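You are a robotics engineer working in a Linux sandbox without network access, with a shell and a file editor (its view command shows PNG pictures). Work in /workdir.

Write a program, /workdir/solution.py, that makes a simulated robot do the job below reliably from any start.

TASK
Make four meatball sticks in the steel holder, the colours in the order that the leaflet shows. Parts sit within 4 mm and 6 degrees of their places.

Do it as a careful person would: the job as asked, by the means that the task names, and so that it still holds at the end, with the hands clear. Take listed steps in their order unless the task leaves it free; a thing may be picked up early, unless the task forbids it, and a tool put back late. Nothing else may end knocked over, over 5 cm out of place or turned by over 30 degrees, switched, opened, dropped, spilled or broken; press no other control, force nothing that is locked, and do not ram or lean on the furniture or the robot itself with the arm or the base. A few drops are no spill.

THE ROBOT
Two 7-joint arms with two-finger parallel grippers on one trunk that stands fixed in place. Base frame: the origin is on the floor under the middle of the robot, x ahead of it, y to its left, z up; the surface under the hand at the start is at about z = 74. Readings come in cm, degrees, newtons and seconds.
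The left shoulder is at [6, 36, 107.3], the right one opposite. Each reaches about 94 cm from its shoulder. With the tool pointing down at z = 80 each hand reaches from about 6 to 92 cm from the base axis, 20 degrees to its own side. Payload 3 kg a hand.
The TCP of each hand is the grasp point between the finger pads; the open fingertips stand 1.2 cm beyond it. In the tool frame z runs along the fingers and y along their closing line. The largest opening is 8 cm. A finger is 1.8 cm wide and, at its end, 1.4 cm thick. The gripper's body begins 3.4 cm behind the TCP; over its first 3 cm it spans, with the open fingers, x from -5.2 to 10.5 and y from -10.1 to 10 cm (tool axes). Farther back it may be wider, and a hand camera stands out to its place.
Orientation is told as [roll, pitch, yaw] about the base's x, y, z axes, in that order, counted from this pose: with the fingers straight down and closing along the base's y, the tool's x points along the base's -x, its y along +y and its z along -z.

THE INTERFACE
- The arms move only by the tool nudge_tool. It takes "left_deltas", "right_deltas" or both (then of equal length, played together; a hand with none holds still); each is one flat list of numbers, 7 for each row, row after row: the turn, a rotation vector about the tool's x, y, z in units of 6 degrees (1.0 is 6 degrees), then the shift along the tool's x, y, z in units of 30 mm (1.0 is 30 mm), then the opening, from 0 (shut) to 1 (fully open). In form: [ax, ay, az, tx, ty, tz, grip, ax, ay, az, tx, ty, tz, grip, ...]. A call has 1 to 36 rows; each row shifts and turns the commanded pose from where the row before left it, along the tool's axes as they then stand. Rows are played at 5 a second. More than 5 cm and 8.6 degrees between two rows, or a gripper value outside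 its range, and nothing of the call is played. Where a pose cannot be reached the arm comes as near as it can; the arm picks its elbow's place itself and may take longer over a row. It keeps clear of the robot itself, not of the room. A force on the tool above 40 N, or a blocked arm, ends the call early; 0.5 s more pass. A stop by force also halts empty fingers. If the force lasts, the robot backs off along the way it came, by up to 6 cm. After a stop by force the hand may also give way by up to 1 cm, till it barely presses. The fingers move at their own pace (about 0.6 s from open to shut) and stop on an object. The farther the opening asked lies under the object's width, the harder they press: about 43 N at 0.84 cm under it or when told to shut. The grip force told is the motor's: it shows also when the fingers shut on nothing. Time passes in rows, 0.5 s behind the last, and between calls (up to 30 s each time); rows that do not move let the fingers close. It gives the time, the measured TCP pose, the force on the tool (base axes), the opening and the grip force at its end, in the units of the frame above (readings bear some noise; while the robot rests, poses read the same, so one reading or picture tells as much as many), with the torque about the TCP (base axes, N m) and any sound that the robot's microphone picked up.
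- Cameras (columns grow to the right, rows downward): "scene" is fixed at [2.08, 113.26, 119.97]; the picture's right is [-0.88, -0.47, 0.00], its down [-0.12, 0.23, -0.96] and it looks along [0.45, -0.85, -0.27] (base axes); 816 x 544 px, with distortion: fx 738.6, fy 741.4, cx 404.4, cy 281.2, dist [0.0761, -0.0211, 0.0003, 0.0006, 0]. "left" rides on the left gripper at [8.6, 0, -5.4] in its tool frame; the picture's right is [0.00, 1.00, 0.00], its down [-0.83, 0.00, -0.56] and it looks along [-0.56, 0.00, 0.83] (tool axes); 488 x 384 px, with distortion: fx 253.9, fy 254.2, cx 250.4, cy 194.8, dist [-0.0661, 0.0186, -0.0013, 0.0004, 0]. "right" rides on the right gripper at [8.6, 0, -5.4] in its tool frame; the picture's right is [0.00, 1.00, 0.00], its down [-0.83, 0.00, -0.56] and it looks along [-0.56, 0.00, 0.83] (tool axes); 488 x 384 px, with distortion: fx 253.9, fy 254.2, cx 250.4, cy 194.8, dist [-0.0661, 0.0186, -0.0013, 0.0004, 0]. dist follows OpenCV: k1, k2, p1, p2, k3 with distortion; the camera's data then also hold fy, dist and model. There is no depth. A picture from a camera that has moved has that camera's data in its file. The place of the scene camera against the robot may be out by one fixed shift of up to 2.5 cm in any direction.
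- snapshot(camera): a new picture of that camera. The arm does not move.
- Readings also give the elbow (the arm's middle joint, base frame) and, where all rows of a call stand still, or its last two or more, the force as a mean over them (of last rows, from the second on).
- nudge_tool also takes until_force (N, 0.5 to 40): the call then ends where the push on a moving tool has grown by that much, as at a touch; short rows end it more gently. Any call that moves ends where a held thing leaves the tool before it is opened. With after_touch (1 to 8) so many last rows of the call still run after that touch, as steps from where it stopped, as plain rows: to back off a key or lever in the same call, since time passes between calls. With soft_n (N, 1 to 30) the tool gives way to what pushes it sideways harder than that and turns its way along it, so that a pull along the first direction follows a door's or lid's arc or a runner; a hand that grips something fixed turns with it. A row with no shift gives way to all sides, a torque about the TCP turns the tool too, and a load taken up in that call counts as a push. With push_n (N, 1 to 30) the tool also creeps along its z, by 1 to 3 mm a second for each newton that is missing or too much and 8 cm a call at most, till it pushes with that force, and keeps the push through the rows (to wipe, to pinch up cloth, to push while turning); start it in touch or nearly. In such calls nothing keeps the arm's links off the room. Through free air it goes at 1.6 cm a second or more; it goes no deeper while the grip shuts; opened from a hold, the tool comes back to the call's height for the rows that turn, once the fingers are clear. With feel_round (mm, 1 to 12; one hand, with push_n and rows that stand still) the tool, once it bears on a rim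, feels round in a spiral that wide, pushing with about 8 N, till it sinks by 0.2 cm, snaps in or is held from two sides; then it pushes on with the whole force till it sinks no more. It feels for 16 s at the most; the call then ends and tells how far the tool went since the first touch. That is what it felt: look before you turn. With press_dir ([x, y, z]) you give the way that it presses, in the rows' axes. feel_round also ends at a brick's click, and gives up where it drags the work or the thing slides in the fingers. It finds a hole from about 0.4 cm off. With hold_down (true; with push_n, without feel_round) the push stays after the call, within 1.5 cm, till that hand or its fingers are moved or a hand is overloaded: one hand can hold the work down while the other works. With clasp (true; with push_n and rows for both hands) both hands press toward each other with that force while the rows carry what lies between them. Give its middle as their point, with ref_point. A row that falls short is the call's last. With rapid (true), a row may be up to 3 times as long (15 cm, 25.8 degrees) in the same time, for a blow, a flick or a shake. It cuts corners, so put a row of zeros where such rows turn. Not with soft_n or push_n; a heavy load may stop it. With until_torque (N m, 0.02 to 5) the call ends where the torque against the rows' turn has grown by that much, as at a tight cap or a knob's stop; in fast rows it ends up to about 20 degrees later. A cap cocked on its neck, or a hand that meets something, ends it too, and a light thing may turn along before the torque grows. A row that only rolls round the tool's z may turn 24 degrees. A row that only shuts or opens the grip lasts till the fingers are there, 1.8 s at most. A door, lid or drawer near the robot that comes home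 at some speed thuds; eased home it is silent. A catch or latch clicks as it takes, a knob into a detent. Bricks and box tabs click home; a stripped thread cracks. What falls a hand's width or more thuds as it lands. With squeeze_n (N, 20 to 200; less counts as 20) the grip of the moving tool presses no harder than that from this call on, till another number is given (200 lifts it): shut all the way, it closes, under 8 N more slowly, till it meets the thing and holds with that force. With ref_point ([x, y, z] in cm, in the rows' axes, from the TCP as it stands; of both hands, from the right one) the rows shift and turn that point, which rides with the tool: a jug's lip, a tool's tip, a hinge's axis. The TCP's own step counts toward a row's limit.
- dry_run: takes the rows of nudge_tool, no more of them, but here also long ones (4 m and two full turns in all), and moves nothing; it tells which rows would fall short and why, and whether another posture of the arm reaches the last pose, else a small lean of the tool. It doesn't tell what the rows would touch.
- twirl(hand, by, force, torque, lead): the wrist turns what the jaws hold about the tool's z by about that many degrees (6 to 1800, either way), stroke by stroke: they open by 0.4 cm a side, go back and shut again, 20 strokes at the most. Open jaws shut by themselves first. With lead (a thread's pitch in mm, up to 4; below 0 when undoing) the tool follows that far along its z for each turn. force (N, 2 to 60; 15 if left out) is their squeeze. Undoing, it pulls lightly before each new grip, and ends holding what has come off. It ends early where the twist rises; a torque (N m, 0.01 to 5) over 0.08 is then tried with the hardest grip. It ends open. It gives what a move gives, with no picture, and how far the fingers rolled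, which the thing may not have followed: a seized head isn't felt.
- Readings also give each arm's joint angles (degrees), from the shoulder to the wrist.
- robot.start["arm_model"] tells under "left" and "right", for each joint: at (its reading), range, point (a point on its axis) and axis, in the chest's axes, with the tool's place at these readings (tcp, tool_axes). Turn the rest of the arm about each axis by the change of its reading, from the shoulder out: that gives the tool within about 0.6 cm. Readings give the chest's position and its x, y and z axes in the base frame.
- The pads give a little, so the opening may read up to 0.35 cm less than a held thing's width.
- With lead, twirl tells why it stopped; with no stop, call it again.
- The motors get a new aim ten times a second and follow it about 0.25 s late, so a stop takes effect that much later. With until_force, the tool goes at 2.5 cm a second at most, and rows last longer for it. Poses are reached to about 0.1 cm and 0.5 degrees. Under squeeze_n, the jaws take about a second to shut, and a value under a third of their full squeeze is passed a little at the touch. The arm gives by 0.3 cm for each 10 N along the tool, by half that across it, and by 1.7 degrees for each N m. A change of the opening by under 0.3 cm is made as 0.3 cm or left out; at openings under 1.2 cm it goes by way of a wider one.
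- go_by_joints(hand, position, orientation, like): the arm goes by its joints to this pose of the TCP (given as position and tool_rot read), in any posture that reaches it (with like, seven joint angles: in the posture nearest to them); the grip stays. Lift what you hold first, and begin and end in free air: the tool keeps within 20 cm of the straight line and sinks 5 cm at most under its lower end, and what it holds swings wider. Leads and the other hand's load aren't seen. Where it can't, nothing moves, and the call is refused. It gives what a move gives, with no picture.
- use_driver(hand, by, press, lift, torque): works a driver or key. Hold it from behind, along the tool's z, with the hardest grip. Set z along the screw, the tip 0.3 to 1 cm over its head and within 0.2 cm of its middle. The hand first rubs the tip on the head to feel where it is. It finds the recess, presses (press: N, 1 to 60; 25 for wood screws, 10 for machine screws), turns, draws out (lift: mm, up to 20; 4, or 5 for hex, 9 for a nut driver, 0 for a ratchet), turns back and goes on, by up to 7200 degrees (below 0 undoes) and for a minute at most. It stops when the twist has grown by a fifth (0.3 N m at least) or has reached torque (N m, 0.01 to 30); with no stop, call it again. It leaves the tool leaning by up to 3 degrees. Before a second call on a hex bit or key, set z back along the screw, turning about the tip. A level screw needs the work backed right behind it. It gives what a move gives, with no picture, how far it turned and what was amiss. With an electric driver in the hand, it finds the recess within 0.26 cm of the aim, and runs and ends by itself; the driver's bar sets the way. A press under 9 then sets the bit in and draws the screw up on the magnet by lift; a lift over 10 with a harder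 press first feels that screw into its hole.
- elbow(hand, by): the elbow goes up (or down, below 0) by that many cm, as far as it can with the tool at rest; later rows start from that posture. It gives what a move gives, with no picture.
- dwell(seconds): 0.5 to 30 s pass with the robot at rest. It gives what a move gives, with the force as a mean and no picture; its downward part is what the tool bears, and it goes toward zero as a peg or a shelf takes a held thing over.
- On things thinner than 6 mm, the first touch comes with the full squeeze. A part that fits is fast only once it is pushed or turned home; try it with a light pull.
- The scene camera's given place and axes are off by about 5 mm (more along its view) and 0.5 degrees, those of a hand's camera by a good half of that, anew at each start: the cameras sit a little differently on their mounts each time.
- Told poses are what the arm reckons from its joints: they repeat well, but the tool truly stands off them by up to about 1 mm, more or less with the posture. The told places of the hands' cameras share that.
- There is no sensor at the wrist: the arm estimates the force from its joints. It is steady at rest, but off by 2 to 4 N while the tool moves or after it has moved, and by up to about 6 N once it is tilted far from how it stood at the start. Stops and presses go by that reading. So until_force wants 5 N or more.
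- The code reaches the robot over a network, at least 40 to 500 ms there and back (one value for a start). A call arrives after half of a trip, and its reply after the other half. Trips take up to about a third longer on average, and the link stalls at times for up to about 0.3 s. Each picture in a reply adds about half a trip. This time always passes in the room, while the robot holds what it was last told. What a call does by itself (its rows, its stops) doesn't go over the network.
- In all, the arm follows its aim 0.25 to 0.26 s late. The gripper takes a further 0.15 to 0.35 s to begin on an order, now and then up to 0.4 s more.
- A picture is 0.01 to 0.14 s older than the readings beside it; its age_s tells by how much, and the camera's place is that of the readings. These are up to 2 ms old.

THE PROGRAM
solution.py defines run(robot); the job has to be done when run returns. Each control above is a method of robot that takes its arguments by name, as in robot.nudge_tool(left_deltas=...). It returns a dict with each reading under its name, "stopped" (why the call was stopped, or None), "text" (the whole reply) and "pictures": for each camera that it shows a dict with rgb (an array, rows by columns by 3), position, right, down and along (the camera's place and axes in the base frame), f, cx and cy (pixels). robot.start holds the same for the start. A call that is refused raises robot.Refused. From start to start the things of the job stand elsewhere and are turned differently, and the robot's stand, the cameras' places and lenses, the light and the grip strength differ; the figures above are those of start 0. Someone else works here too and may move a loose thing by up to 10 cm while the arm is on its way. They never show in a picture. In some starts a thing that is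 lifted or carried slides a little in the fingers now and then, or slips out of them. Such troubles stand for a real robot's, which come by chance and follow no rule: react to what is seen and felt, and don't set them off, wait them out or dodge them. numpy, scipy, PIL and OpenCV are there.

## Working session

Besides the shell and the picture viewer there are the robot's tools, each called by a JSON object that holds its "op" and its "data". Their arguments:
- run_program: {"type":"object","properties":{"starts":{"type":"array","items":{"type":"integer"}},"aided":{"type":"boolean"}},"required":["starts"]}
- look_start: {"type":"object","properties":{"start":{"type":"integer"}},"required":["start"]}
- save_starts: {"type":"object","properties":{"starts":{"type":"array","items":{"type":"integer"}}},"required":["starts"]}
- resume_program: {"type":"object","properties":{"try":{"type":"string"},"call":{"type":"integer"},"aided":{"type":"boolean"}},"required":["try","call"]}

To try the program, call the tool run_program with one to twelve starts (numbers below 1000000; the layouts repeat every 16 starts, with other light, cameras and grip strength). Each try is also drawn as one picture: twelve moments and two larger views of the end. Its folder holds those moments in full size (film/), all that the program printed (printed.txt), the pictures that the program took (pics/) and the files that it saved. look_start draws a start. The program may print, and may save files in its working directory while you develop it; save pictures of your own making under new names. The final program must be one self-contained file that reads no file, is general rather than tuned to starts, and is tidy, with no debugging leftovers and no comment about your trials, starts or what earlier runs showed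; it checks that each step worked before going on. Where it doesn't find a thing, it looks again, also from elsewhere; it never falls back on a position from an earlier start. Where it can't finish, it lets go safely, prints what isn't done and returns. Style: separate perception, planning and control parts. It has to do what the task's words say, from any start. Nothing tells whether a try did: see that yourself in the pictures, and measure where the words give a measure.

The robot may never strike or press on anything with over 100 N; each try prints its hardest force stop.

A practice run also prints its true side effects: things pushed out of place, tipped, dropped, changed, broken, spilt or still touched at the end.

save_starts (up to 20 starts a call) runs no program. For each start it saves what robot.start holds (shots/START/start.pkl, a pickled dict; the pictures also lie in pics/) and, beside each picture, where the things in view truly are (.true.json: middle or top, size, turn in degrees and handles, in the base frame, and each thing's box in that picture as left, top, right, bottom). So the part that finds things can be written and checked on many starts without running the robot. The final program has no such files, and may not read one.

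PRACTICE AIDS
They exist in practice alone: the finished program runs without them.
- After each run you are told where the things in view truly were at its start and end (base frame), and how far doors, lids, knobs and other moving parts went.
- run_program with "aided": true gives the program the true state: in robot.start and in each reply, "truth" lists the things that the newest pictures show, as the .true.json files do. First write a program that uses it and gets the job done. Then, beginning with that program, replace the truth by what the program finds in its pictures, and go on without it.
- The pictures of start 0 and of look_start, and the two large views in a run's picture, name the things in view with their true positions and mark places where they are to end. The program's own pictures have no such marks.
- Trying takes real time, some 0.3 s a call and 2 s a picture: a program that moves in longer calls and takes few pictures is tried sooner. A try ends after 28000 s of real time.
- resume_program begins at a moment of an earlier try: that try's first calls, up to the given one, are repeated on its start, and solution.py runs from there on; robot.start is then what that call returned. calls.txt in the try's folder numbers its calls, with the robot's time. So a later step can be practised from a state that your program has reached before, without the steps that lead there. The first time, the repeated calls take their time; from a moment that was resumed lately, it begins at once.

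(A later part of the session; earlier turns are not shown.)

```bash
cd /workdir; cat src/e_ball.py src/f_stick.py src/g_leaflet.py
```

```text
# ---- balls ---------------------------------------------------------------------------

@dataclass(eq=False)
class Ball:
    centre: np.ndarray
    colour: str
    trust: float = 3.0
    distance: float = 50.0      # from which the centre was seen


def outline_rays(view, centres, angles, sizes=(1.0,)):
    """Rays (centre, angle, size) that graze balls of these relative sizes at these centres."""
    line = np.atleast_2d(centres) - view.origin
    first, second = across(line)
    ring = (np.cos(angles)[:, None] * first[:, None] + np.sin(angles)[:, None] * second[:, None])
    sine = np.clip(BALL_RADIUS * np.asarray(sizes) / np.linalg.norm(line, axis=1)[:, None], 0, 0.9)
    return (ring[:, :, None] * sine[:, None, :, None]
            + unit(line)[:, None, None] * np.sqrt(1 - sine ** 2)[:, None, :, None])


def in_plain_sight(view, centre):
    rays = outline_rays(view, centre, np.linspace(0, 2 * np.pi, 12), (0.5, 1.3))
    return view.sees(view.project(view.origin + rays)).all()


def ball_likeness(view, centres):
    """For each centre, the share of a ball's outline that is warmer, or darker, within than without."""
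    angles = np.linspace(0, 2 * np.pi, 16, endpoint=False)
    pixels = view.project(view.origin + outline_rays(view, centres, angles, (0.65, 1.3)))
    seen = view.sees(pixels).all(2)
    step = np.diff(sample(np.dstack([view.warmth + view.redness, view.lightness]), pixels), axis=2)[:, :, 0]
    warmer = (np.tanh(-step[..., 0] / 0.09) * seen).sum(1)
    darker = (np.tanh(step[..., 1] / 0.4) * seen).sum(1)
    return np.maximum(warmer, darker) / np.maximum(seen.sum(1), 0.75 * len(angles))


def fit_ball(view, centre, axis=None, doubt=3.0):
    """Fit a ball's outline near a centre. Gives the centre and the share of the outline found."""
    angles, expected = np.linspace(0, 2 * np.pi, 72, endpoint=False), centre
    image = np.dstack([30 * view.lightness, 60 * view.warmth, 90 * view.redness])
    for reach in (0.3, 0.15, 0.1):
        radius = view.matrix[0, 0] * BALL_RADIUS / np.linalg.norm(centre - view.origin)
        reach = max(reach, 2.0 / radius)
        sizes = np.linspace(1 - reach, 1 + reach, int(4 * reach * radius) + 3)
        rays = outline_rays(view, centre, angles, sizes)[0]
        pixels = view.project(view.origin + rays)
        slope = np.linalg.norm(np.gradient(sample(image, pixels), axis=1), axis=2)
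        at, strength = crest(slope)
        use = view.sees(pixels[:, [0, -1]]).all(1)
        if axis is not None:
            use &= np.abs(unit(rays[:, -1] - rays[:, 0]) @ axis) < 0.8
        if use.sum() < 16:
            return centre, 0.0
        edge = unit(rays[:, 0] + (rays[:, -1] - rays[:, 0]) * (at / (len(sizes) - 1))[:, None])[use]
        weight = np.minimum(strength[use] / 1.5, 1)

        def misses(c):
            gap = np.linalg.norm(np.cross(edge, c - view.origin), axis=1) - BALL_RADIUS
            return gap * radius / BALL_RADIUS

        centre = least_squares(lambda c: np.r_[weight * misses(c), (c - expected) / doubt], centre,
                               loss="cauchy", f_scale=0.4 + reach * radius / 8).x
    hits = (np.abs(misses(centre)) < 0.5 + 0.02 * radius) & (strength[use] > 0.5)
    return centre, hits.sum() / max(use.sum(), 30)


def face_colours(view, centre, sizes):
    """The median colour over rings round a ball's centre; None where they are all hidden."""
    rays = outline_rays(view, centre, np.linspace(0, 2 * np.pi, 24), sizes)
    pixels = view.project(view.origin + rays.reshape(-1, 3))
    seen = view.sees(pixels)
    return np.median(sample(view.rgb, pixels[seen]), axis=0) if seen.any() else None


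def ball_colour(view, centre):
    """Which kind a loose ball is; None if it has the colour of none."""
    face, ground = (face_colours(view, centre, sizes) for sizes in ((0.4, 0.6, 0.8), (1.6, 1.9, 2.2)))
    if face is None or ground is None or face[1] > 1.25 * face[0]:
        return None
    if face[0] > 1.25 * face[1] and face[0] > 1.8 * face[2]:
        return PRAWN
    return FISH if face[0] > 0.8 * ground.max() else BLACK


def resting_place(view, centre, tray, table_z):
    """The point of the line of sight to a ball at which it would rest, on the tray or beside it."""
    pixel = view.project(centre)
    on_tray = view.on_level(pixel, table_z + TRAY_FLOOR + BALL_HALF)
    return on_tray if tray.outside(on_tray) < 0 else view.on_level(pixel, table_z + BALL_HALF)


def spot_balls(view, tray, holder):
    """The loose balls that one picture shows."""
    table_z, (height, width) = holder.origin[2], view.free.shape
    pixels = np.dstack(np.meshgrid(np.arange(0, width, 2.5), np.arange(0, height, 2.5)))
    centres = view.on_level(pixels, table_z + BALL_HALF + TRAY_FLOOR / 2)
    near = np.linalg.norm(centres - view.origin, axis=2) < 58
    score = np.zeros(near.shape)
    if near.any():
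        score[near] = ball_likeness(view, centres[near])
    found = []
    for i, j in peaks(blur(score, 0.8), 7, 0.6)[:24]:
        centre, share = fit_ball(view, centres[i, j])
        place = resting_place(view, centre, tray, table_z)
        nearness = np.linalg.norm(centre - view.origin) / np.linalg.norm(place - view.origin)
        trust = share * ball_likeness(view, centre)[0]
        if trust > 0.55 and abs(nearness - 1) < 0.14 and holder.outside(place) > 0.5:
            distance = np.linalg.norm(place - view.origin)
            found.append(Ball(place, ball_colour(view, centre), trust * max(1, 40 / distance), distance))
    kept = []
    for ball in sorted(found, key=lambda b: -b.trust):
        if ball.colour and all(np.linalg.norm(ball.centre - b.centre) > 2.3 for b in kept):
            kept.append(ball)
    return kept


def hole_axis(view, centre):
    """The axis of a ball's hole, found as a mouth darker than its rim; None if none shows."""
    toward = unit(view.origin - centre)
    facing = np.linspace(0.35, 1, 900)[:, None]
    turn = np.arange(len(facing))[:, None] * np.pi * (3 - np.sqrt(5))
    first, second = across(toward)
    axes = facing * toward + np.sqrt(1 - facing ** 2) * (np.cos(turn) * first + np.sin(turn) * second)
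    first, second = across(axes)
    angles = np.linspace(0, 2 * np.pi, 12, endpoint=False)[:, None]
    ring = np.cos(angles) * first[:, None] + np.sin(angles) * second[:, None]
    rings = [centre + height * axes[:, None] + radius * ring
             for radius, height in ((0.1, 1.0), (0.3, 1.05), (0.72, BALL_HALF))]
    pixels = view.project(np.stack(rings))
    light = sample(view.lightness, pixels)
    darker = light[2] - light[:2].mean(0)
    clear = (np.tanh(darker / 0.2).mean(1) > 0.8) & (view.sees(pixels).mean((0, 2)) > 0.9)
    if not clear.any():
        return None
    depth = np.minimum(darker, 1.2).mean(1) * clear
    return unit(np.maximum(depth - 0.85 * depth.max(), 0) @ axes)


def tilt_of(axis):
    """The angle of a line to the vertical."""
    return np.degrees(np.arccos(np.clip(np.abs(axis[..., 2]), 0, 1)))


def held_ball(view, grip):
    """The centre and the hole's axis of the ball in the fingers (tool frame); None for what doesn't show."""
    centre, share = fit_ball(view, view.from_tool(grip), UP)
    if share < 0.5:
        return None, None
    axis = hole_axis(view, centre)
    ray = unit(centre - view.origin)
    seen = (np.eye(3) - np.outer(ray, ray)) / 0.03 ** 2 + np.outer(ray, ray) / 0.2 ** 2
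    gripped = view.tool_axes @ np.diag(np.array([0.15, 0.05, 0.3]) ** -2) @ view.tool_axes.T
    centre = np.linalg.solve(seen + gripped, seen @ centre + gripped @ view.from_tool(grip))
    return view.to_tool(centre), None if axis is None else axis @ view.tool_axes


def ball_shown_at(view, place):
    """Whether a ball shows about at a place on a stick."""
    centre, share = fit_ball(view, place, UP, doubt=0.5)
    aside = np.linalg.norm(np.cross(centre - place, unit(place - view.origin)))
    return share > 0.6 and aside < 0.65 and np.linalg.norm(centre - place) < 2.5


# ---- sticks --------------------------------------------------------------------------

@dataclass(eq=False)
class Stick:
    foot: np.ndarray
    tip: np.ndarray

    @property
    def axis(self):
        return unit(self.tip - self.foot)

    def at(self, distances):
        """Points at these distances from the foot."""
        return self.foot + np.asarray(distances)[..., None] * self.axis


def stick_profiles(view, points, axis, reach):
    """How much warmer than its two sides a stick-wide band is, at offsets beside each point.

    Gives that contrast (zero where hidden) and the probed points, both by point and offset.
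    """
    offsets = np.arange(-reach - 0.45, reach + 0.46, 0.05)
    probes = points[:, None] + unit(np.cross(axis, points - view.origin))[:, None] * offsets[:, None]
    pixels = view.project(probes)
    warmth = ndimage.gaussian_filter1d(sample(view.warmth, pixels), 1.6, axis=1)
    seen = view.sees(pixels)
    contrast = warmth[:, 9:-9] - np.maximum(warmth[:, :-18], warmth[:, 18:])
    return np.maximum(contrast, 0) * (seen[:, 9:-9] & seen[:, :-18] & seen[:, 18:]), probes[:, 9:-9]


def fit_stick(views, stick, span=(3.5, 13.2), foot_doubt=1.0, reaches=(1.2, 0.4)):
    """Fit a stick's line to the pictures, along a span of its length.

    Gives the stick, moved only sideways, and for each picture the share of the span that shows it.
    """
    stations, sideways = np.linspace(*span, 32), np.array(across(stick.axis))

    def moved(shift):
        foot, tip = np.array([stick.foot, stick.tip]) + shift.reshape(2, 2) @ sideways
        return Stick(foot, foot + STICK_LENGTH * unit(tip - foot))

    shift = np.zeros(4)
    for reach in reaches:
        guess, rays, origins, clear = moved(shift), [], [], []
        for view in views:
            contrast, probes = stick_profiles(view, guess.at(stations), guess.axis, reach)
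            middle = ndimage.gaussian_filter1d(contrast, 2.0, axis=1)
            at, _ = crest(middle)
            points = probes[:, 0] + (probes[:, 1] - probes[:, 0]) * at[:, None]
            rays.append(unit(points - view.origin))
            origins.append(view.origin[None])
            clear.append(contrast.max(1) > 0.18)
        rays, origins, clear = np.array(rays), np.array(origins), np.array(clear)

        def misses(shift):
            line = moved(shift)
            return (unit(np.cross(rays, line.axis)) * (line.foot - origins)).sum(2)

        stiffness = 0.05 / np.array([foot_doubt, foot_doubt, 1.0, 1.0])
        shift = least_squares(lambda s: np.r_[misses(s)[clear], s * stiffness], shift,
                              loss="cauchy", f_scale=reach / 8).x
    return moved(shift), ((np.abs(misses(shift)) < 0.08) & clear).mean(1)


def bamboo_end(view, points, axis, reach=0.1):
    """Where the bamboo ends along points 0.04 cm apart that run out over a stick's end.

    Gives the index of that point, the middle of the bamboo just before it, and how sharply it
    ends (1 at best).
    """
    contrast, probes = stick_profiles(view, points, axis, reach)
    strength = contrast.max(1)
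    present = np.clip(strength / (0.7 * np.percentile(strength, 85) + 0.05), 0, 1)
    sums = np.r_[0, np.cumsum(present)]
    drop = (2 * sums[20:-20] - sums[:-40] - sums[40:]) / 20
    end = 20 + drop.argmax()
    at, _ = crest(ndimage.gaussian_filter1d(contrast[end - 20:end].mean(0), 2.0)[None])
    return end, probes[end, 0] + (probes[end, 1] - probes[end, 0]) * at[0], drop.max()


def held_foot(view, grip, foot):
    """The foot of the stick in the fingers, which may have swung about its grip; or None.

    All three points are in the tool's frame.
    """
    arm = (foot - grip) * [1, 0, 1]
    length = np.linalg.norm(arm)
    swings = Rotation.from_rotvec(np.arange(-0.6, 0.6, 0.04 / length)[:, None] * [0, 1, 0])
    points = view.from_tool(grip + swings.apply(arm))
    end, edge, sharpness = bamboo_end(view, points, view.tool_axes @ arm, reach=0.6)
    if sharpness < 0.5 or not view.sees(view.project(points[end + 15])):
        return None
    return view.to_tool(edge - 0.85 * STICK_RADIUS * unit(points[end] - points[end - 1]))


def standing_sticks(views, tray, table_z):
    """The sticks that stand upright on the tray, roughly placed."""
    x, y = np.meshgrid(*(np.arange(-half, half, 0.25) for half in tray.half), indexing="ij")
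    ground = tray.outer(np.dstack([x, y, 0 * x]))[..., :2]
    ridges = [(cv2.morphologyEx(view.warmth, cv2.MORPH_TOPHAT, np.ones((13, 13))) > 0.2).astype(np.float32)
              for view in views]
    heights, score = table_z + np.arange(6.0, 14.0), np.zeros(x.shape)
    for z in heights:
        points = np.dstack([ground, np.full(x.shape, z)])
        votes = np.array([np.where(view.sees(pixels), sample(ridge, pixels), np.nan) for view, ridge
                          in zip(views, ridges) for pixels in [view.project(points)]])
        agreed = (np.nansum(votes, 0) > 1.5) & (np.nansum(1 - votes, 0) < 0.6)
        score += blur(ndimage.maximum_filter(agreed, 4).astype(np.float32), 1.0) / len(heights)
    feet = [np.r_[ground[i, j], table_z + TRAY_FLOOR] for i, j in peaks(score, 13, 0.4)]
    sticks = []
    for foot in feet:
        stick, shown = fit_stick(views, Stick(foot, foot + STICK_LENGTH * UP))
        fresh = all(np.linalg.norm(stick.at(7) - other.at(7)) > 1.5 for other in sticks)
        if fresh and (shown > 0.5).sum() >= 2 and angle_between(stick.axis, UP) < 12:
            sticks.append(stick)
    return sticks


# ---- leaflet -------------------------------------------------------------------------

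def read_leaflet(view, foot):
    """The colours of each stick, from the red end and from the bottom up, and the rays to the sticks.

    The picture is laid flat on a leaning plane through the foot point, and the drawing of the
    finished job is found as four stacks of three balls in an even row. Gives None if it is unclear.
    """
    aside, upward = np.meshgrid(np.arange(-24, 24, 0.1), np.arange(-6, 24, 0.1))
    slope = heading(0) * np.sin(LEAFLET_LEAN) + UP * np.cos(LEAFLET_LEAN)
    plane = foot + aside[..., None] * heading(-90) + upward[..., None] * slope
    pixels = view.project(plane)
    seen = view.sees(pixels).astype(np.float32)
    light, warmth, redness = (sample(m, pixels) for m in (view.lightness, view.warmth, view.redness))
    shade = blur(ndimage.grey_closing(light, 51), 6) - light
    paper = (shade < 0.12) * seen
    warmth, redness = (m - blur(m * paper, 25) / (blur(paper, 25) + 1e-6) for m in (warmth, redness))
    kinds = {PRAWN: warmth > 0.45, BLACK: (shade > 0.6) & (warmth < 0.3),
             FISH: (warmth > 0.05) & (warmth < 0.4) & (shade < 0.6)}
    shares = np.array([blur(mask * seen, 2.5) for mask in kinds.values()])
    ball, margin = shares.max(0), blur(paper, 2.5)

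    steps = np.array([(rise, slant) for rise in range(10, 18) for slant in (-1, 0, 1)])
    stacks = np.array([ball + np.roll(ball, step, (0, 1)) + np.roll(ball, -step, (0, 1)) for step in steps])
    score = stacks.max(0) / LAYERS * np.minimum(np.roll(margin, 15, 1), np.roll(margin, -15, 1))
    middles = peaks(blur(score, 1.5), 25, 0.55)[:STICKS]
    if len(middles) < STICKS:
        return None
    middles = middles[np.argsort(middles[:, 1])]
    gaps = np.diff(middles, axis=0)
    if np.abs(gaps - gaps.mean(0)).max() > 6:
        return None

    order = []
    for middle in middles:
        step = steps[stacks[:, middle[0], middle[1]].argmax()]
        sites = [shares[(slice(None), *(middle + k * step))] for k in (-1, 0, 1)]
        if min(site.max() for site in sites) < 0.55:
            return None
        order.append([list(kinds)[site.argmax()] for site in sites])
    red = (redness > 0.25) & (redness > 0.75 * warmth)
    marks = [red[max(i - 45, 0):i - 18, max(j + way * 18 - 16, 0):j + way * 18 + 16].sum()
             for way, (i, j) in ((-1, middles[0]), (1, middles[-1]))]
    if max(marks) < 8 + 3 * min(marks):
        return None
    return order if marks[0] > marks[1] else order[::-1], unit(plane[tuple(middles.T)] - view.origin)


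def locate_leaflet(sightings, table_z):
    """The frame of the leaflet's lower edge, from (origin, rays to the drawn sticks) of two views."""
    (first, first_rays), (second, second_rays) = sightings
    points = np.array([first + a * np.linalg.lstsq(np.c_[a, -b], second - first, rcond=None)[0][0]
                       for a, b in zip(first_rays, second_rays)])
    feet = points - (points[:, 2:] - table_z) * [np.tan(LEAFLET_LEAN), 0, 1]
    leftward = unit(np.polyfit(range(STICKS), feet, 1)[0] * -1)
    return Frame(feet.mean(0) - 1.9 * leftward, bearing(leftward), np.array([LEAFLET_HALF, 0]))
```

```bash
cd /workdir; cat src/h_scene.py src/i_plan.py src/j_arm.py
```

```text
# ---- what is known of the table --------------------------------------------------------

@dataclass
class Scene:
    tray: Frame
    holder: Frame
    leaflet: Frame                                  # its lower edge
    balls: list = field(default_factory=list)       # loose ones
    sticks: list = field(default_factory=list)      # loose ones
    stands: list = field(default_factory=list)
    seated: dict = field(default_factory=dict)      # socket -> its stick
    stacks: list = field(default_factory=lambda: [[] for _ in range(STICKS)])
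    mishaps: list = field(default_factory=list)     # poses from which a look or a grip failed

    @property
    def table_z(self):
        return self.holder.origin[2]

    @property
    def back(self):
        """The x from which on the leaflet and the shelves may stand, behind the tray."""
        return self.tray.origin[0] + self.tray.half[1] + 2.5

    def behind_leaflet(self, view, point):
        """Whether the line of sight to a point passes through the leaflet."""
        x, y, z = self.leaflet.inner(np.linspace(view.origin, point, 40)).T
        return ((np.abs(x) < self.leaflet.half[0]) & (y < -z * np.tan(LEAFLET_LEAN))).any()

    def ground(self, points):
        return self.table_z + TRAY_FLOOR * (self.tray.outside(points) < 0)

    def note_balls(self, view):
        """Take in what a picture shows of the loose balls; gives those that it shows."""
        shown = []
        for seen in spot_balls(view, self.tray, self.holder):
            if self.behind_leaflet(view, seen.centre):
                continue
            known = min(self.balls, key=lambda b: np.linalg.norm(b.centre - seen.centre), default=None)
            if known is None or np.linalg.norm(known.centre - seen.centre) > 1.8:
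                self.balls.append(known := seen)
            else:
                known.trust = min(known.trust + seen.trust, 3.0)
                if seen.distance < known.distance + 8:
                    known.centre, known.colour, known.distance = seen.centre, seen.colour, seen.distance
            shown.append(known)
        for ball in self.balls:
            distance = np.linalg.norm(ball.centre - view.origin)
            if ball not in shown and distance < 50 and in_plain_sight(view, ball.centre):
                ball.trust -= 3.0 if distance < 20 else 0.5
        self.balls = [ball for ball in self.balls if ball.trust > 0]
        return shown


# ======================================================================================
# Planning: where the hand fits, which arm does what, and by which way
# ======================================================================================

BALL_GRIP = np.array([0.0, 0.0, 0.55])      # a held ball's centre, in the tool's frame
BALL_OPENING, STICK_OPENING = 4.6, 2.6
STICK_GRIP = 12.5                           # from the foot
HOVER = 7.0
YAWS, PITCHES = range(-195, 196, 15), (0, -10, -20, 10, 20, 30, 40)
UPRIGHT = 16.0                              # a ball tilted more than this is first stood up
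YAW_RANGE = {"left": (-190, 100), "right": (-100, 190)}     # about the bearing from the shoulder
PARK = {"left": make_pose([42, 45, 104]), "right": make_pose([42, -45, 104])}


def spheres(start, end, radius, spacing=1.0):
    count = int(np.linalg.norm(np.subtract(end, start)) / spacing) + 2
    return np.c_[np.linspace(start, end, count), np.full(count, radius)]


def obstacles(scene, spare=()):
    """All that the hand must miss, as rows of x, y, z, radius; but for the spared things."""
    holder, tray, z = scene.holder, scene.tray, scene.table_z
    parts = [[[*ball.centre, BALL_RADIUS]] for ball in scene.balls if ball not in spare]
    parts += [[[*foot + 1.1 * UP, 0.9]] for foot in scene.stands]
    parts += [spheres(s.foot, s.at(STICK_LENGTH - 0.3), 0.35, 0.7)
              for s in [*scene.sticks, *scene.seated.values()] if s not in spare]
    for index, stack in enumerate(scene.stacks):
        heights = [PLATE_TOP + 0.8, SOCKET_TOP - 0.8]
        parts.append(spheres(*(socket_place(holder, index, h) for h in heights), 1.15))
        parts += [[[*socket_place(holder, index, layer_height(k)), 1.6]] for k in range(len(stack))]
    square = np.array([[1, 1], [1, -1], [-1, -1], [-1, 1], [1, 1]])
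    for frame, level in ((holder, z + PLATE_TOP), (tray, z + TRAY_RIM)):
        corners = frame.outer(np.c_[square * (frame.half - 0.3), np.full(5, level - 0.3 - frame.origin[2])])
        parts += [spheres(a, b, 0.3, 0.8) for a, b in zip(corners, corners[1:])]
    parts.append(spheres(*holder.outer([[12.8, -2.7, 3.2], [12.8, 2.7, 3.2]]), 0.4))
    width = scene.leaflet.half[0]
    for height in np.arange(0, 28, 2.0):
        depth = -height * np.tan(LEAFLET_LEAN)
        corners = scene.leaflet.outer([[-width, -16, height], [-width, depth, height],
                                       [width, depth, height], [width, -16, height]])
        parts += [spheres(a, b, 0.5, 2.5) for a, b in zip(corners, corners[1:])]
    for depth in (0, 6, 12, 18):
        parts.append(spheres([scene.back + depth, -70, z + SHELF_HEIGHT + 0.5],
                             [scene.back + depth, 70, z + SHELF_HEIGHT + 0.5], 0.5, 5.0))
    return np.concatenate(parts)


def layer_height(layer):
    return SOCKET_TOP + BALL_HALF * (2 * layer + 1)


def hand_boxes(opening, load=()):
    """Body, camera, wrist, fingers and what they hold, as low and high corners in the tool's frame."""
    boxes = [((-2.5, -10.3, -6.5), (2.5, 10.3, -3.4)), ((-3.1, -10.3, -10), (3.1, 10.3, -6.5)),
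             ((-5.2, -3, -8.4), (0, 3, -4.2)), ((0, -1.5, -9.5), (10.6, 1.5, -4.2)),
             ((-4.7, -10.3, -15), (4.7, 10.3, -10)), ((-5.2, -5.5, -29), (5.2, 5.5, -15))]
    for thickness, low, high in ((1.45, -0.8, 1.2), (2.9, -3.4, -0.8)):
        inner, outer = opening / 2, opening / 2 + thickness
        boxes += [((-0.9, inner, low), (0.9, outer, high)), ((-0.9, -outer, low), (0.9, -inner, high))]
    return np.array(boxes + [(row[:3] - row[3], row[:3] + row[3]) for row in load], float)


def clearances(poses, boxes, things):
    """For each pose, the least gap between the hand and the things, up to 5 cm."""
    gaps = []
    for pose in poses:
        local = (things[:, :3] - pose[:3]) @ axes_of(pose)
        near = ((local > boxes[:, 0].min(0) - 7) & (local < boxes[:, 1].max(0) + 7)).all(1)
        beyond = np.maximum(boxes[:, None, 0] - local[near], local[near] - boxes[:, None, 1])
        distance = np.linalg.norm(np.maximum(beyond, 0), axis=2) + np.minimum(beyond.max(2), 0)
        gaps.append((distance - things[near, 3]).min(initial=5.0))
    return np.array(gaps)


def above_ground(scene, pose, opening):
    corners = np.concatenate([box_corners(*box) for box in hand_boxes(opening)]) @ axes_of(pose).T + pose[:3]
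    return (corners[:, 2] - scene.ground(corners)).min() > 0.1


def crowding(gaps):
    """The cost of passing this near to things."""
    return 4 * np.maximum(2.0 - gaps, 0) ** 2 + 150 * np.maximum(0.3 - gaps, 0)


def strain(side, pose):
    """The cost of a pose for the arm's joints; infinite where it is out of reach."""
    tool_z = axes_of(pose)[:, 2]
    line = pose[:3] - 20.7 * tool_z - SHOULDER[side]
    stretch = np.hypot(line @ tool_z, np.linalg.norm(np.cross(line, tool_z)) - 8.8)
    twist = pose[5] - bearing(pose[:3] - SHOULDER[side])
    if not (28 < stretch < 71 and YAW_RANGE[side][0] < twist < YAW_RANGE[side][1]):
        return np.inf
    return 0.6 * max(stretch - 66, 0) ** 2 + 0.03 * abs(pose[5]) + 0.15 * abs(pose[4])


def pose_holding(point, grip, yaw, pitch):
    """The pose that brings a point of the tool's frame to a point of the base frame."""
    pose = make_pose(point, yaw, pitch)
    return shifted(pose, -axes_of(pose) @ grip)


def ranked_poses(scene, side, point, grip, yaws, pitches, opening, spare=(), rises=(0, 3.5, HOVER)):
    """(cost, pose) for the ways in which a hand can come straight down on a point, best first."""
    things, boxes, ranked = obstacles(scene, spare), hand_boxes(opening), []
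    for yaw, pitch in itertools.product(yaws, pitches):
        pose = pose_holding(point, grip, yaw, pitch)
        column = [shifted(pose, rise * UP) for rise in rises]
        cost = max(strain(side, pose), strain(side, column[-1]))
        cost += 25 * sum(np.linalg.norm(pose[:3] - other[:3]) < 3 and np.abs(pose[3:] - other[3:]).max() < 25
                         for other in scene.mishaps)
        if np.isfinite(cost) and above_ground(scene, pose, opening):
            gap = clearances(column, boxes, things).min()
            if gap > -0.5:
                ranked.append((cost + crowding(gap), pose))
    return sorted(ranked, key=lambda entry: entry[0])


def socket_poses(scene, side, index, pitches):
    """(cost, pose) for working over a socket's stick, with room to look at it from both sides."""
    tip = socket_place(scene.holder, index, BORE_BOTTOM + STICK_LENGTH)
    ranked = ranked_poses(scene, side, tip, np.zeros(3), range(-45, 46, 15), pitches, BALL_OPENING,
                          spare=scene.seated.values(), rises=(0, 5))
    ranked = [(cost + max(strain(side, look) for look in stereo_poses(tip, pose)), pose) for cost, pose in ranked]
    return sorted((entry for entry in ranked if np.isfinite(entry[0])), key=lambda entry: entry[0])


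def stereo_poses(point, pose):
    """Two poses, turned like the given one, that show a stick's top from either side."""
    return [pose_holding(point, np.array([0, aside, 5.0]), pose[5], pose[4]) for aside in (3.2, -3.2)]


def between(start, end, step, turn):
    """Poses from after the start to the end, at most this far and this many degrees apart."""
    count = max(np.linalg.norm(end[:3] - start[:3]) / step, np.linalg.norm(end[3:] - start[3:]) / turn, 1)
    return np.linspace(start, end, int(np.ceil(count)) + 1)[1:]


def routes(scene, side, start, goal, boxes, spare=()):
    """Ways from pose to pose as lists of poses, best first: straight, or up, across and down."""
    def exits(pose, level):
        raised = np.r_[pose[:2], max(level, pose[2]), pose[3:]]
        yield [raised]
        if pose[0] > scene.back - 12:
            inward = np.array([scene.back - 14 - pose[0], 0, 0])
            yield [shifted(raised, inward)]
            yield [shifted(pose, inward), shifted(raised, inward)]

    options = [[goal]]
    for level in (min(start[2], goal[2]), scene.table_z + 21, scene.table_z + 32):
        options += [[*out, *back[::-1], goal] for out in exits(start, level) for back in exits(goal, level)]
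    things, ranked = obstacles(scene, spare), []
    for option in options:
        way = [b for a, b in zip([start] + option, option) if np.abs(a - b).max() > 0.01] or [goal]
        poses = np.concatenate([between(a, b, 1.5, 6) for a, b in zip([start] + way, way)])
        gaps = clearances(poses, boxes, things)
        if gaps.min() > -0.7 and all(np.isfinite(strain(side, pose)) for pose in way[:-1]):
            ranked.append((len(poses) + crowding(gaps).sum(), way))
    return [way for _, way in sorted(ranked, key=lambda entry: entry[0])]


def free_spot(scene, near_y):
    """A place on the table before the tray, with room round it, that both arms reach."""
    front = scene.tray.origin[0] - scene.tray.half[1]
    spots = np.array([[front - gap, y, scene.table_z] for gap in (6, 9, 12) for y in range(-20, 21, 2)])
    others = np.array([b.centre for b in scene.balls] + [s.at(d) for s in scene.sticks for d in (0, 7, 14)]
                      + [scene.tray.origin])
    room = np.linalg.norm(spots[:, None, :2] - others[:, :2], axis=2).min(1)
    merit = np.minimum(room, 13) + 0.2 * (front - spots[:, 0]) - 0.1 * np.abs(spots[:, 1] - near_y)
    return spots[merit.argmax()]


@dataclass
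class Plan:
    """Which hand takes a part in which pose, and its pose over the socket (None: not in one go)."""
    cost: float
    part: object
    side: str
    pick: np.ndarray
    place: np.ndarray = None


def cheapest(plans):
    return min(plans, key=lambda plan: plan.cost, default=None)


def mismatch(y, ys, socket_y, socket_ys):
    """The cost of taking the part at y for this socket; parts and sockets pair off from left to right."""
    return 40 * abs(np.mean(np.less(ys, y)) + 0.5 / len(ys)
                    - np.mean(np.less(socket_ys, socket_y)) - 0.5 / len(socket_ys))


def deliveries(scene, part, side, picks, index):
    """Plans that take a part in these poses to a socket, with the pitch kept so that it stays upright."""
    places = socket_poses(scene, side, index, [p for p in PITCHES if abs(p) <= 20])
    for cost, pick in picks:
        fitting = [(c, pose) for c, pose in places if pose[4] == pick[4]]
        extra, place = fitting[0] if fitting else (40, None)
        yield Plan(cost + extra, part, side, pick, place)


def plan_stick(scene, index, busy_side):
    socket_ys = [socket_place(scene.holder, k, 0)[1] for k in range(STICKS) if k not in scene.seated]
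    plans = []
    for stick, side in itertools.product(scene.sticks, SHOULDER):
        picks = ranked_poses(scene, side, stick.at(STICK_GRIP), np.zeros(3), range(-45, 46, 15), (0, -10, -20),
                             STICK_OPENING, spare=[stick], rises=(0, 2.5, 5.5))
        extra = 4 * (side != busy_side) + mismatch(stick.foot[1], [s.foot[1] for s in scene.sticks],
                                                   socket_place(scene.holder, index, 0)[1], socket_ys)
        plans += deliveries(scene, stick, side, [(cost + extra, pose) for cost, pose in picks], index)
    return cheapest(plan for plan in plans if plan.place is not None)


def ball_picks(scene, side, ball):
    return ranked_poses(scene, side, ball.centre, BALL_GRIP, YAWS, PITCHES, BALL_OPENING, spare=[ball])


def plan_ball(scene, order, index, busy_side):
    colour = order[index][len(scene.stacks[index])]
    socket_ys = [socket_place(scene.holder, k, 0)[1] for k in range(STICKS)
                 for wanted in order[k][len(scene.stacks[k]):] if wanted == colour]
    balls = sorted((b for b in scene.balls if b.colour == colour), key=lambda b: -b.trust)[:len(socket_ys)]
    plans = []
    for ball, side in itertools.product(balls, SHOULDER):
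        extra = 4 * (side != busy_side) + mismatch(ball.centre[1], [b.centre[1] for b in balls],
                                                   socket_place(scene.holder, index, 0)[1], socket_ys)
        picks = [(cost + extra, pose) for cost, pose in ball_picks(scene, side, ball)]
        plans += deliveries(scene, ball, side, picks, index)
    return cheapest(plans)


def tilt_left(held_axis, pitch):
    """How far an axis that is fixed in the tool's frame leans with the tool at this pitch."""
    return tilt_of(axes_of(make_pose([0, 0, 0], 0, pitch)) @ held_axis)


def plan_turn(scene, ball, axis):
    """The grip from which the hand can turn a lying ball most nearly upright."""
    return cheapest(Plan(cost + 1.5 * min(tilt_left(axis @ axes_of(pose), p) for p in PITCHES), ball, side, pose)
                    for side in SHOULDER for cost, pose in ball_picks(scene, side, ball))


def plan_set_down(scene, side, grip, held_axis):
    """The pose in which a held ball is stood on a free place, as upright as can be; or None."""
    centre = free_spot(scene, 0.0) + (BALL_HALF + 0.1) * UP
    ranked = ranked_poses(scene, side, centre, grip, YAWS, range(-20, 41, 5), BALL_OPENING)
    return min(ranked, key=lambda entry: entry[0] + 3 * tilt_left(held_axis, entry[1][4]), default=(0, None))[1]


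def lowest_pose(scene, pose):
    """The pose lowered until the hand's body is just over the tips of the seated sticks."""
    tips = np.array([[*stick.at(STICK_LENGTH - 0.3), 0.3] for stick in scene.seated.values()])
    column = [shifted(pose, -depth * UP) for depth in np.arange(0, 6, 0.05)]
    clear = clearances(column, hand_boxes(BALL_OPENING), tips) > 0.4
    return column[max(np.argmin(np.r_[clear, False]) - 1, 0)]


def within_reach(side, pose):
    """The pose, drawn toward the shoulder as far as the arm's length asks."""
    toward = unit((SHOULDER[side] - pose[:3]) * [1, 1, 0])
    options = (shifted(pose, toward * distance) for distance in range(25))
    return next((option for option in options if strain(side, option) < 15), pose)


# ======================================================================================
# Control
# ======================================================================================

class Setback(Exception):
    """A step did not work out; it can be tried anew."""


class Arm:
    """One arm with its gripper and its camera."""

    def __init__(self, robot, side):
        self.robot, self.side = robot, side
        self.mount_error = np.zeros(6)
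        self.order = MAX_OPENING    # the opening asked
        self.load = []              # what the fingers hold, as spheres in the tool's frame
        self._read(robot.start)

    def _read(self, reply):
        self.pose = np.r_[reply[f"{self.side}_position"], reply[f"{self.side}_tool_rot"]].astype(float)
        middle = bearing(self.pose[:3] - SHOULDER[self.side]) + np.mean(YAW_RANGE[self.side])
        self.pose[5] = middle + (self.pose[5] - middle + 180) % 360 - 180
        self.width = reply[f"{self.side}_width"]

    @property
    def holding(self):
        return self.order == 0 and self.width > 0.15

    def to_tool(self, point):
        return (point - self.pose[:3]) @ axes_of(self.pose)

    def from_tool(self, point):
        return self.pose[:3] + axes_of(self.pose) @ point

    def _rows(self, way, step, turn):
        poses = [self.pose]
        for pose in way:
            poses += list(between(poses[-1], pose, step, turn))
        return [[*Rotation.from_matrix(axes_of(a).T @ axes_of(b)).as_rotvec(degrees=True) / 6,
                 *(b[:3] - a[:3]) @ axes_of(a) / 3, self.order / MAX_OPENING] for a, b in zip(poses, poses[1:])]

    def _play(self, rows, **options):
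        """Play rows of nudge_tool; gives whether they ran to their end."""
        for first in range(0, len(rows), 36):
            deltas = {f"{self.side}_deltas": np.ravel(rows[first:first + 36]).tolist()}
            reply = self.robot.nudge_tool(**deltas, **options)
            self._read(reply)
            if reply["stopped"]:
                return False
        return True

    def can_go(self, way):
        rows = self._rows(way, 12, 30)[:36]
        reply = self.robot.dry_run(**{f"{self.side}_deltas": np.ravel(rows).tolist()})
        return "fall short" not in reply["text"]

    def move(self, *way, opening=None):
        """Go through free air along these poses."""
        self.order = self.order if opening is None else opening
        done = self._play(self._rows(way, 3.0, 8.0))
        self.check_load()
        if not done or np.linalg.norm(self.pose[:3] - way[-1][:3]) > 1.5:
            raise Setback(f"the {self.side} hand did not get through")

    def settle(self, pose, opening=None):
        """Go to a pose and take out what is left of the error."""
        for _ in range(3):
            self.move(pose, opening=opening)
            if np.linalg.norm(self.pose[:3] - pose[:3]) < 0.06 and np.abs(self.pose[3:] - pose[3:]).max() < 0.6:
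                break

    def feel_way(self, *way, force=7.0, step=0.45):
        """Go slowly along these poses, up to a touch; gives whether they were gone to their end."""
        return self._play(self._rows(way, step, 3.0), until_force=force)

    def shut(self):
        self.order = 0.0
        self._play([[0.0] * 7], squeeze_n=SQUEEZE)

    def open(self, opening):
        self.order, self.load = opening, []
        self._play([[0.0] * 6 + [opening / MAX_OPENING]] * 2)

    def check_load(self):
        if len(self.load) and not self.holding:
            self.load = []
            raise Setback(f"a part slipped out of the {self.side} hand")

    def look(self):
        picture = self.robot.snapshot(camera=self.side)["pictures"][self.side]
        return View(picture, self.width, self.mount_error)
```

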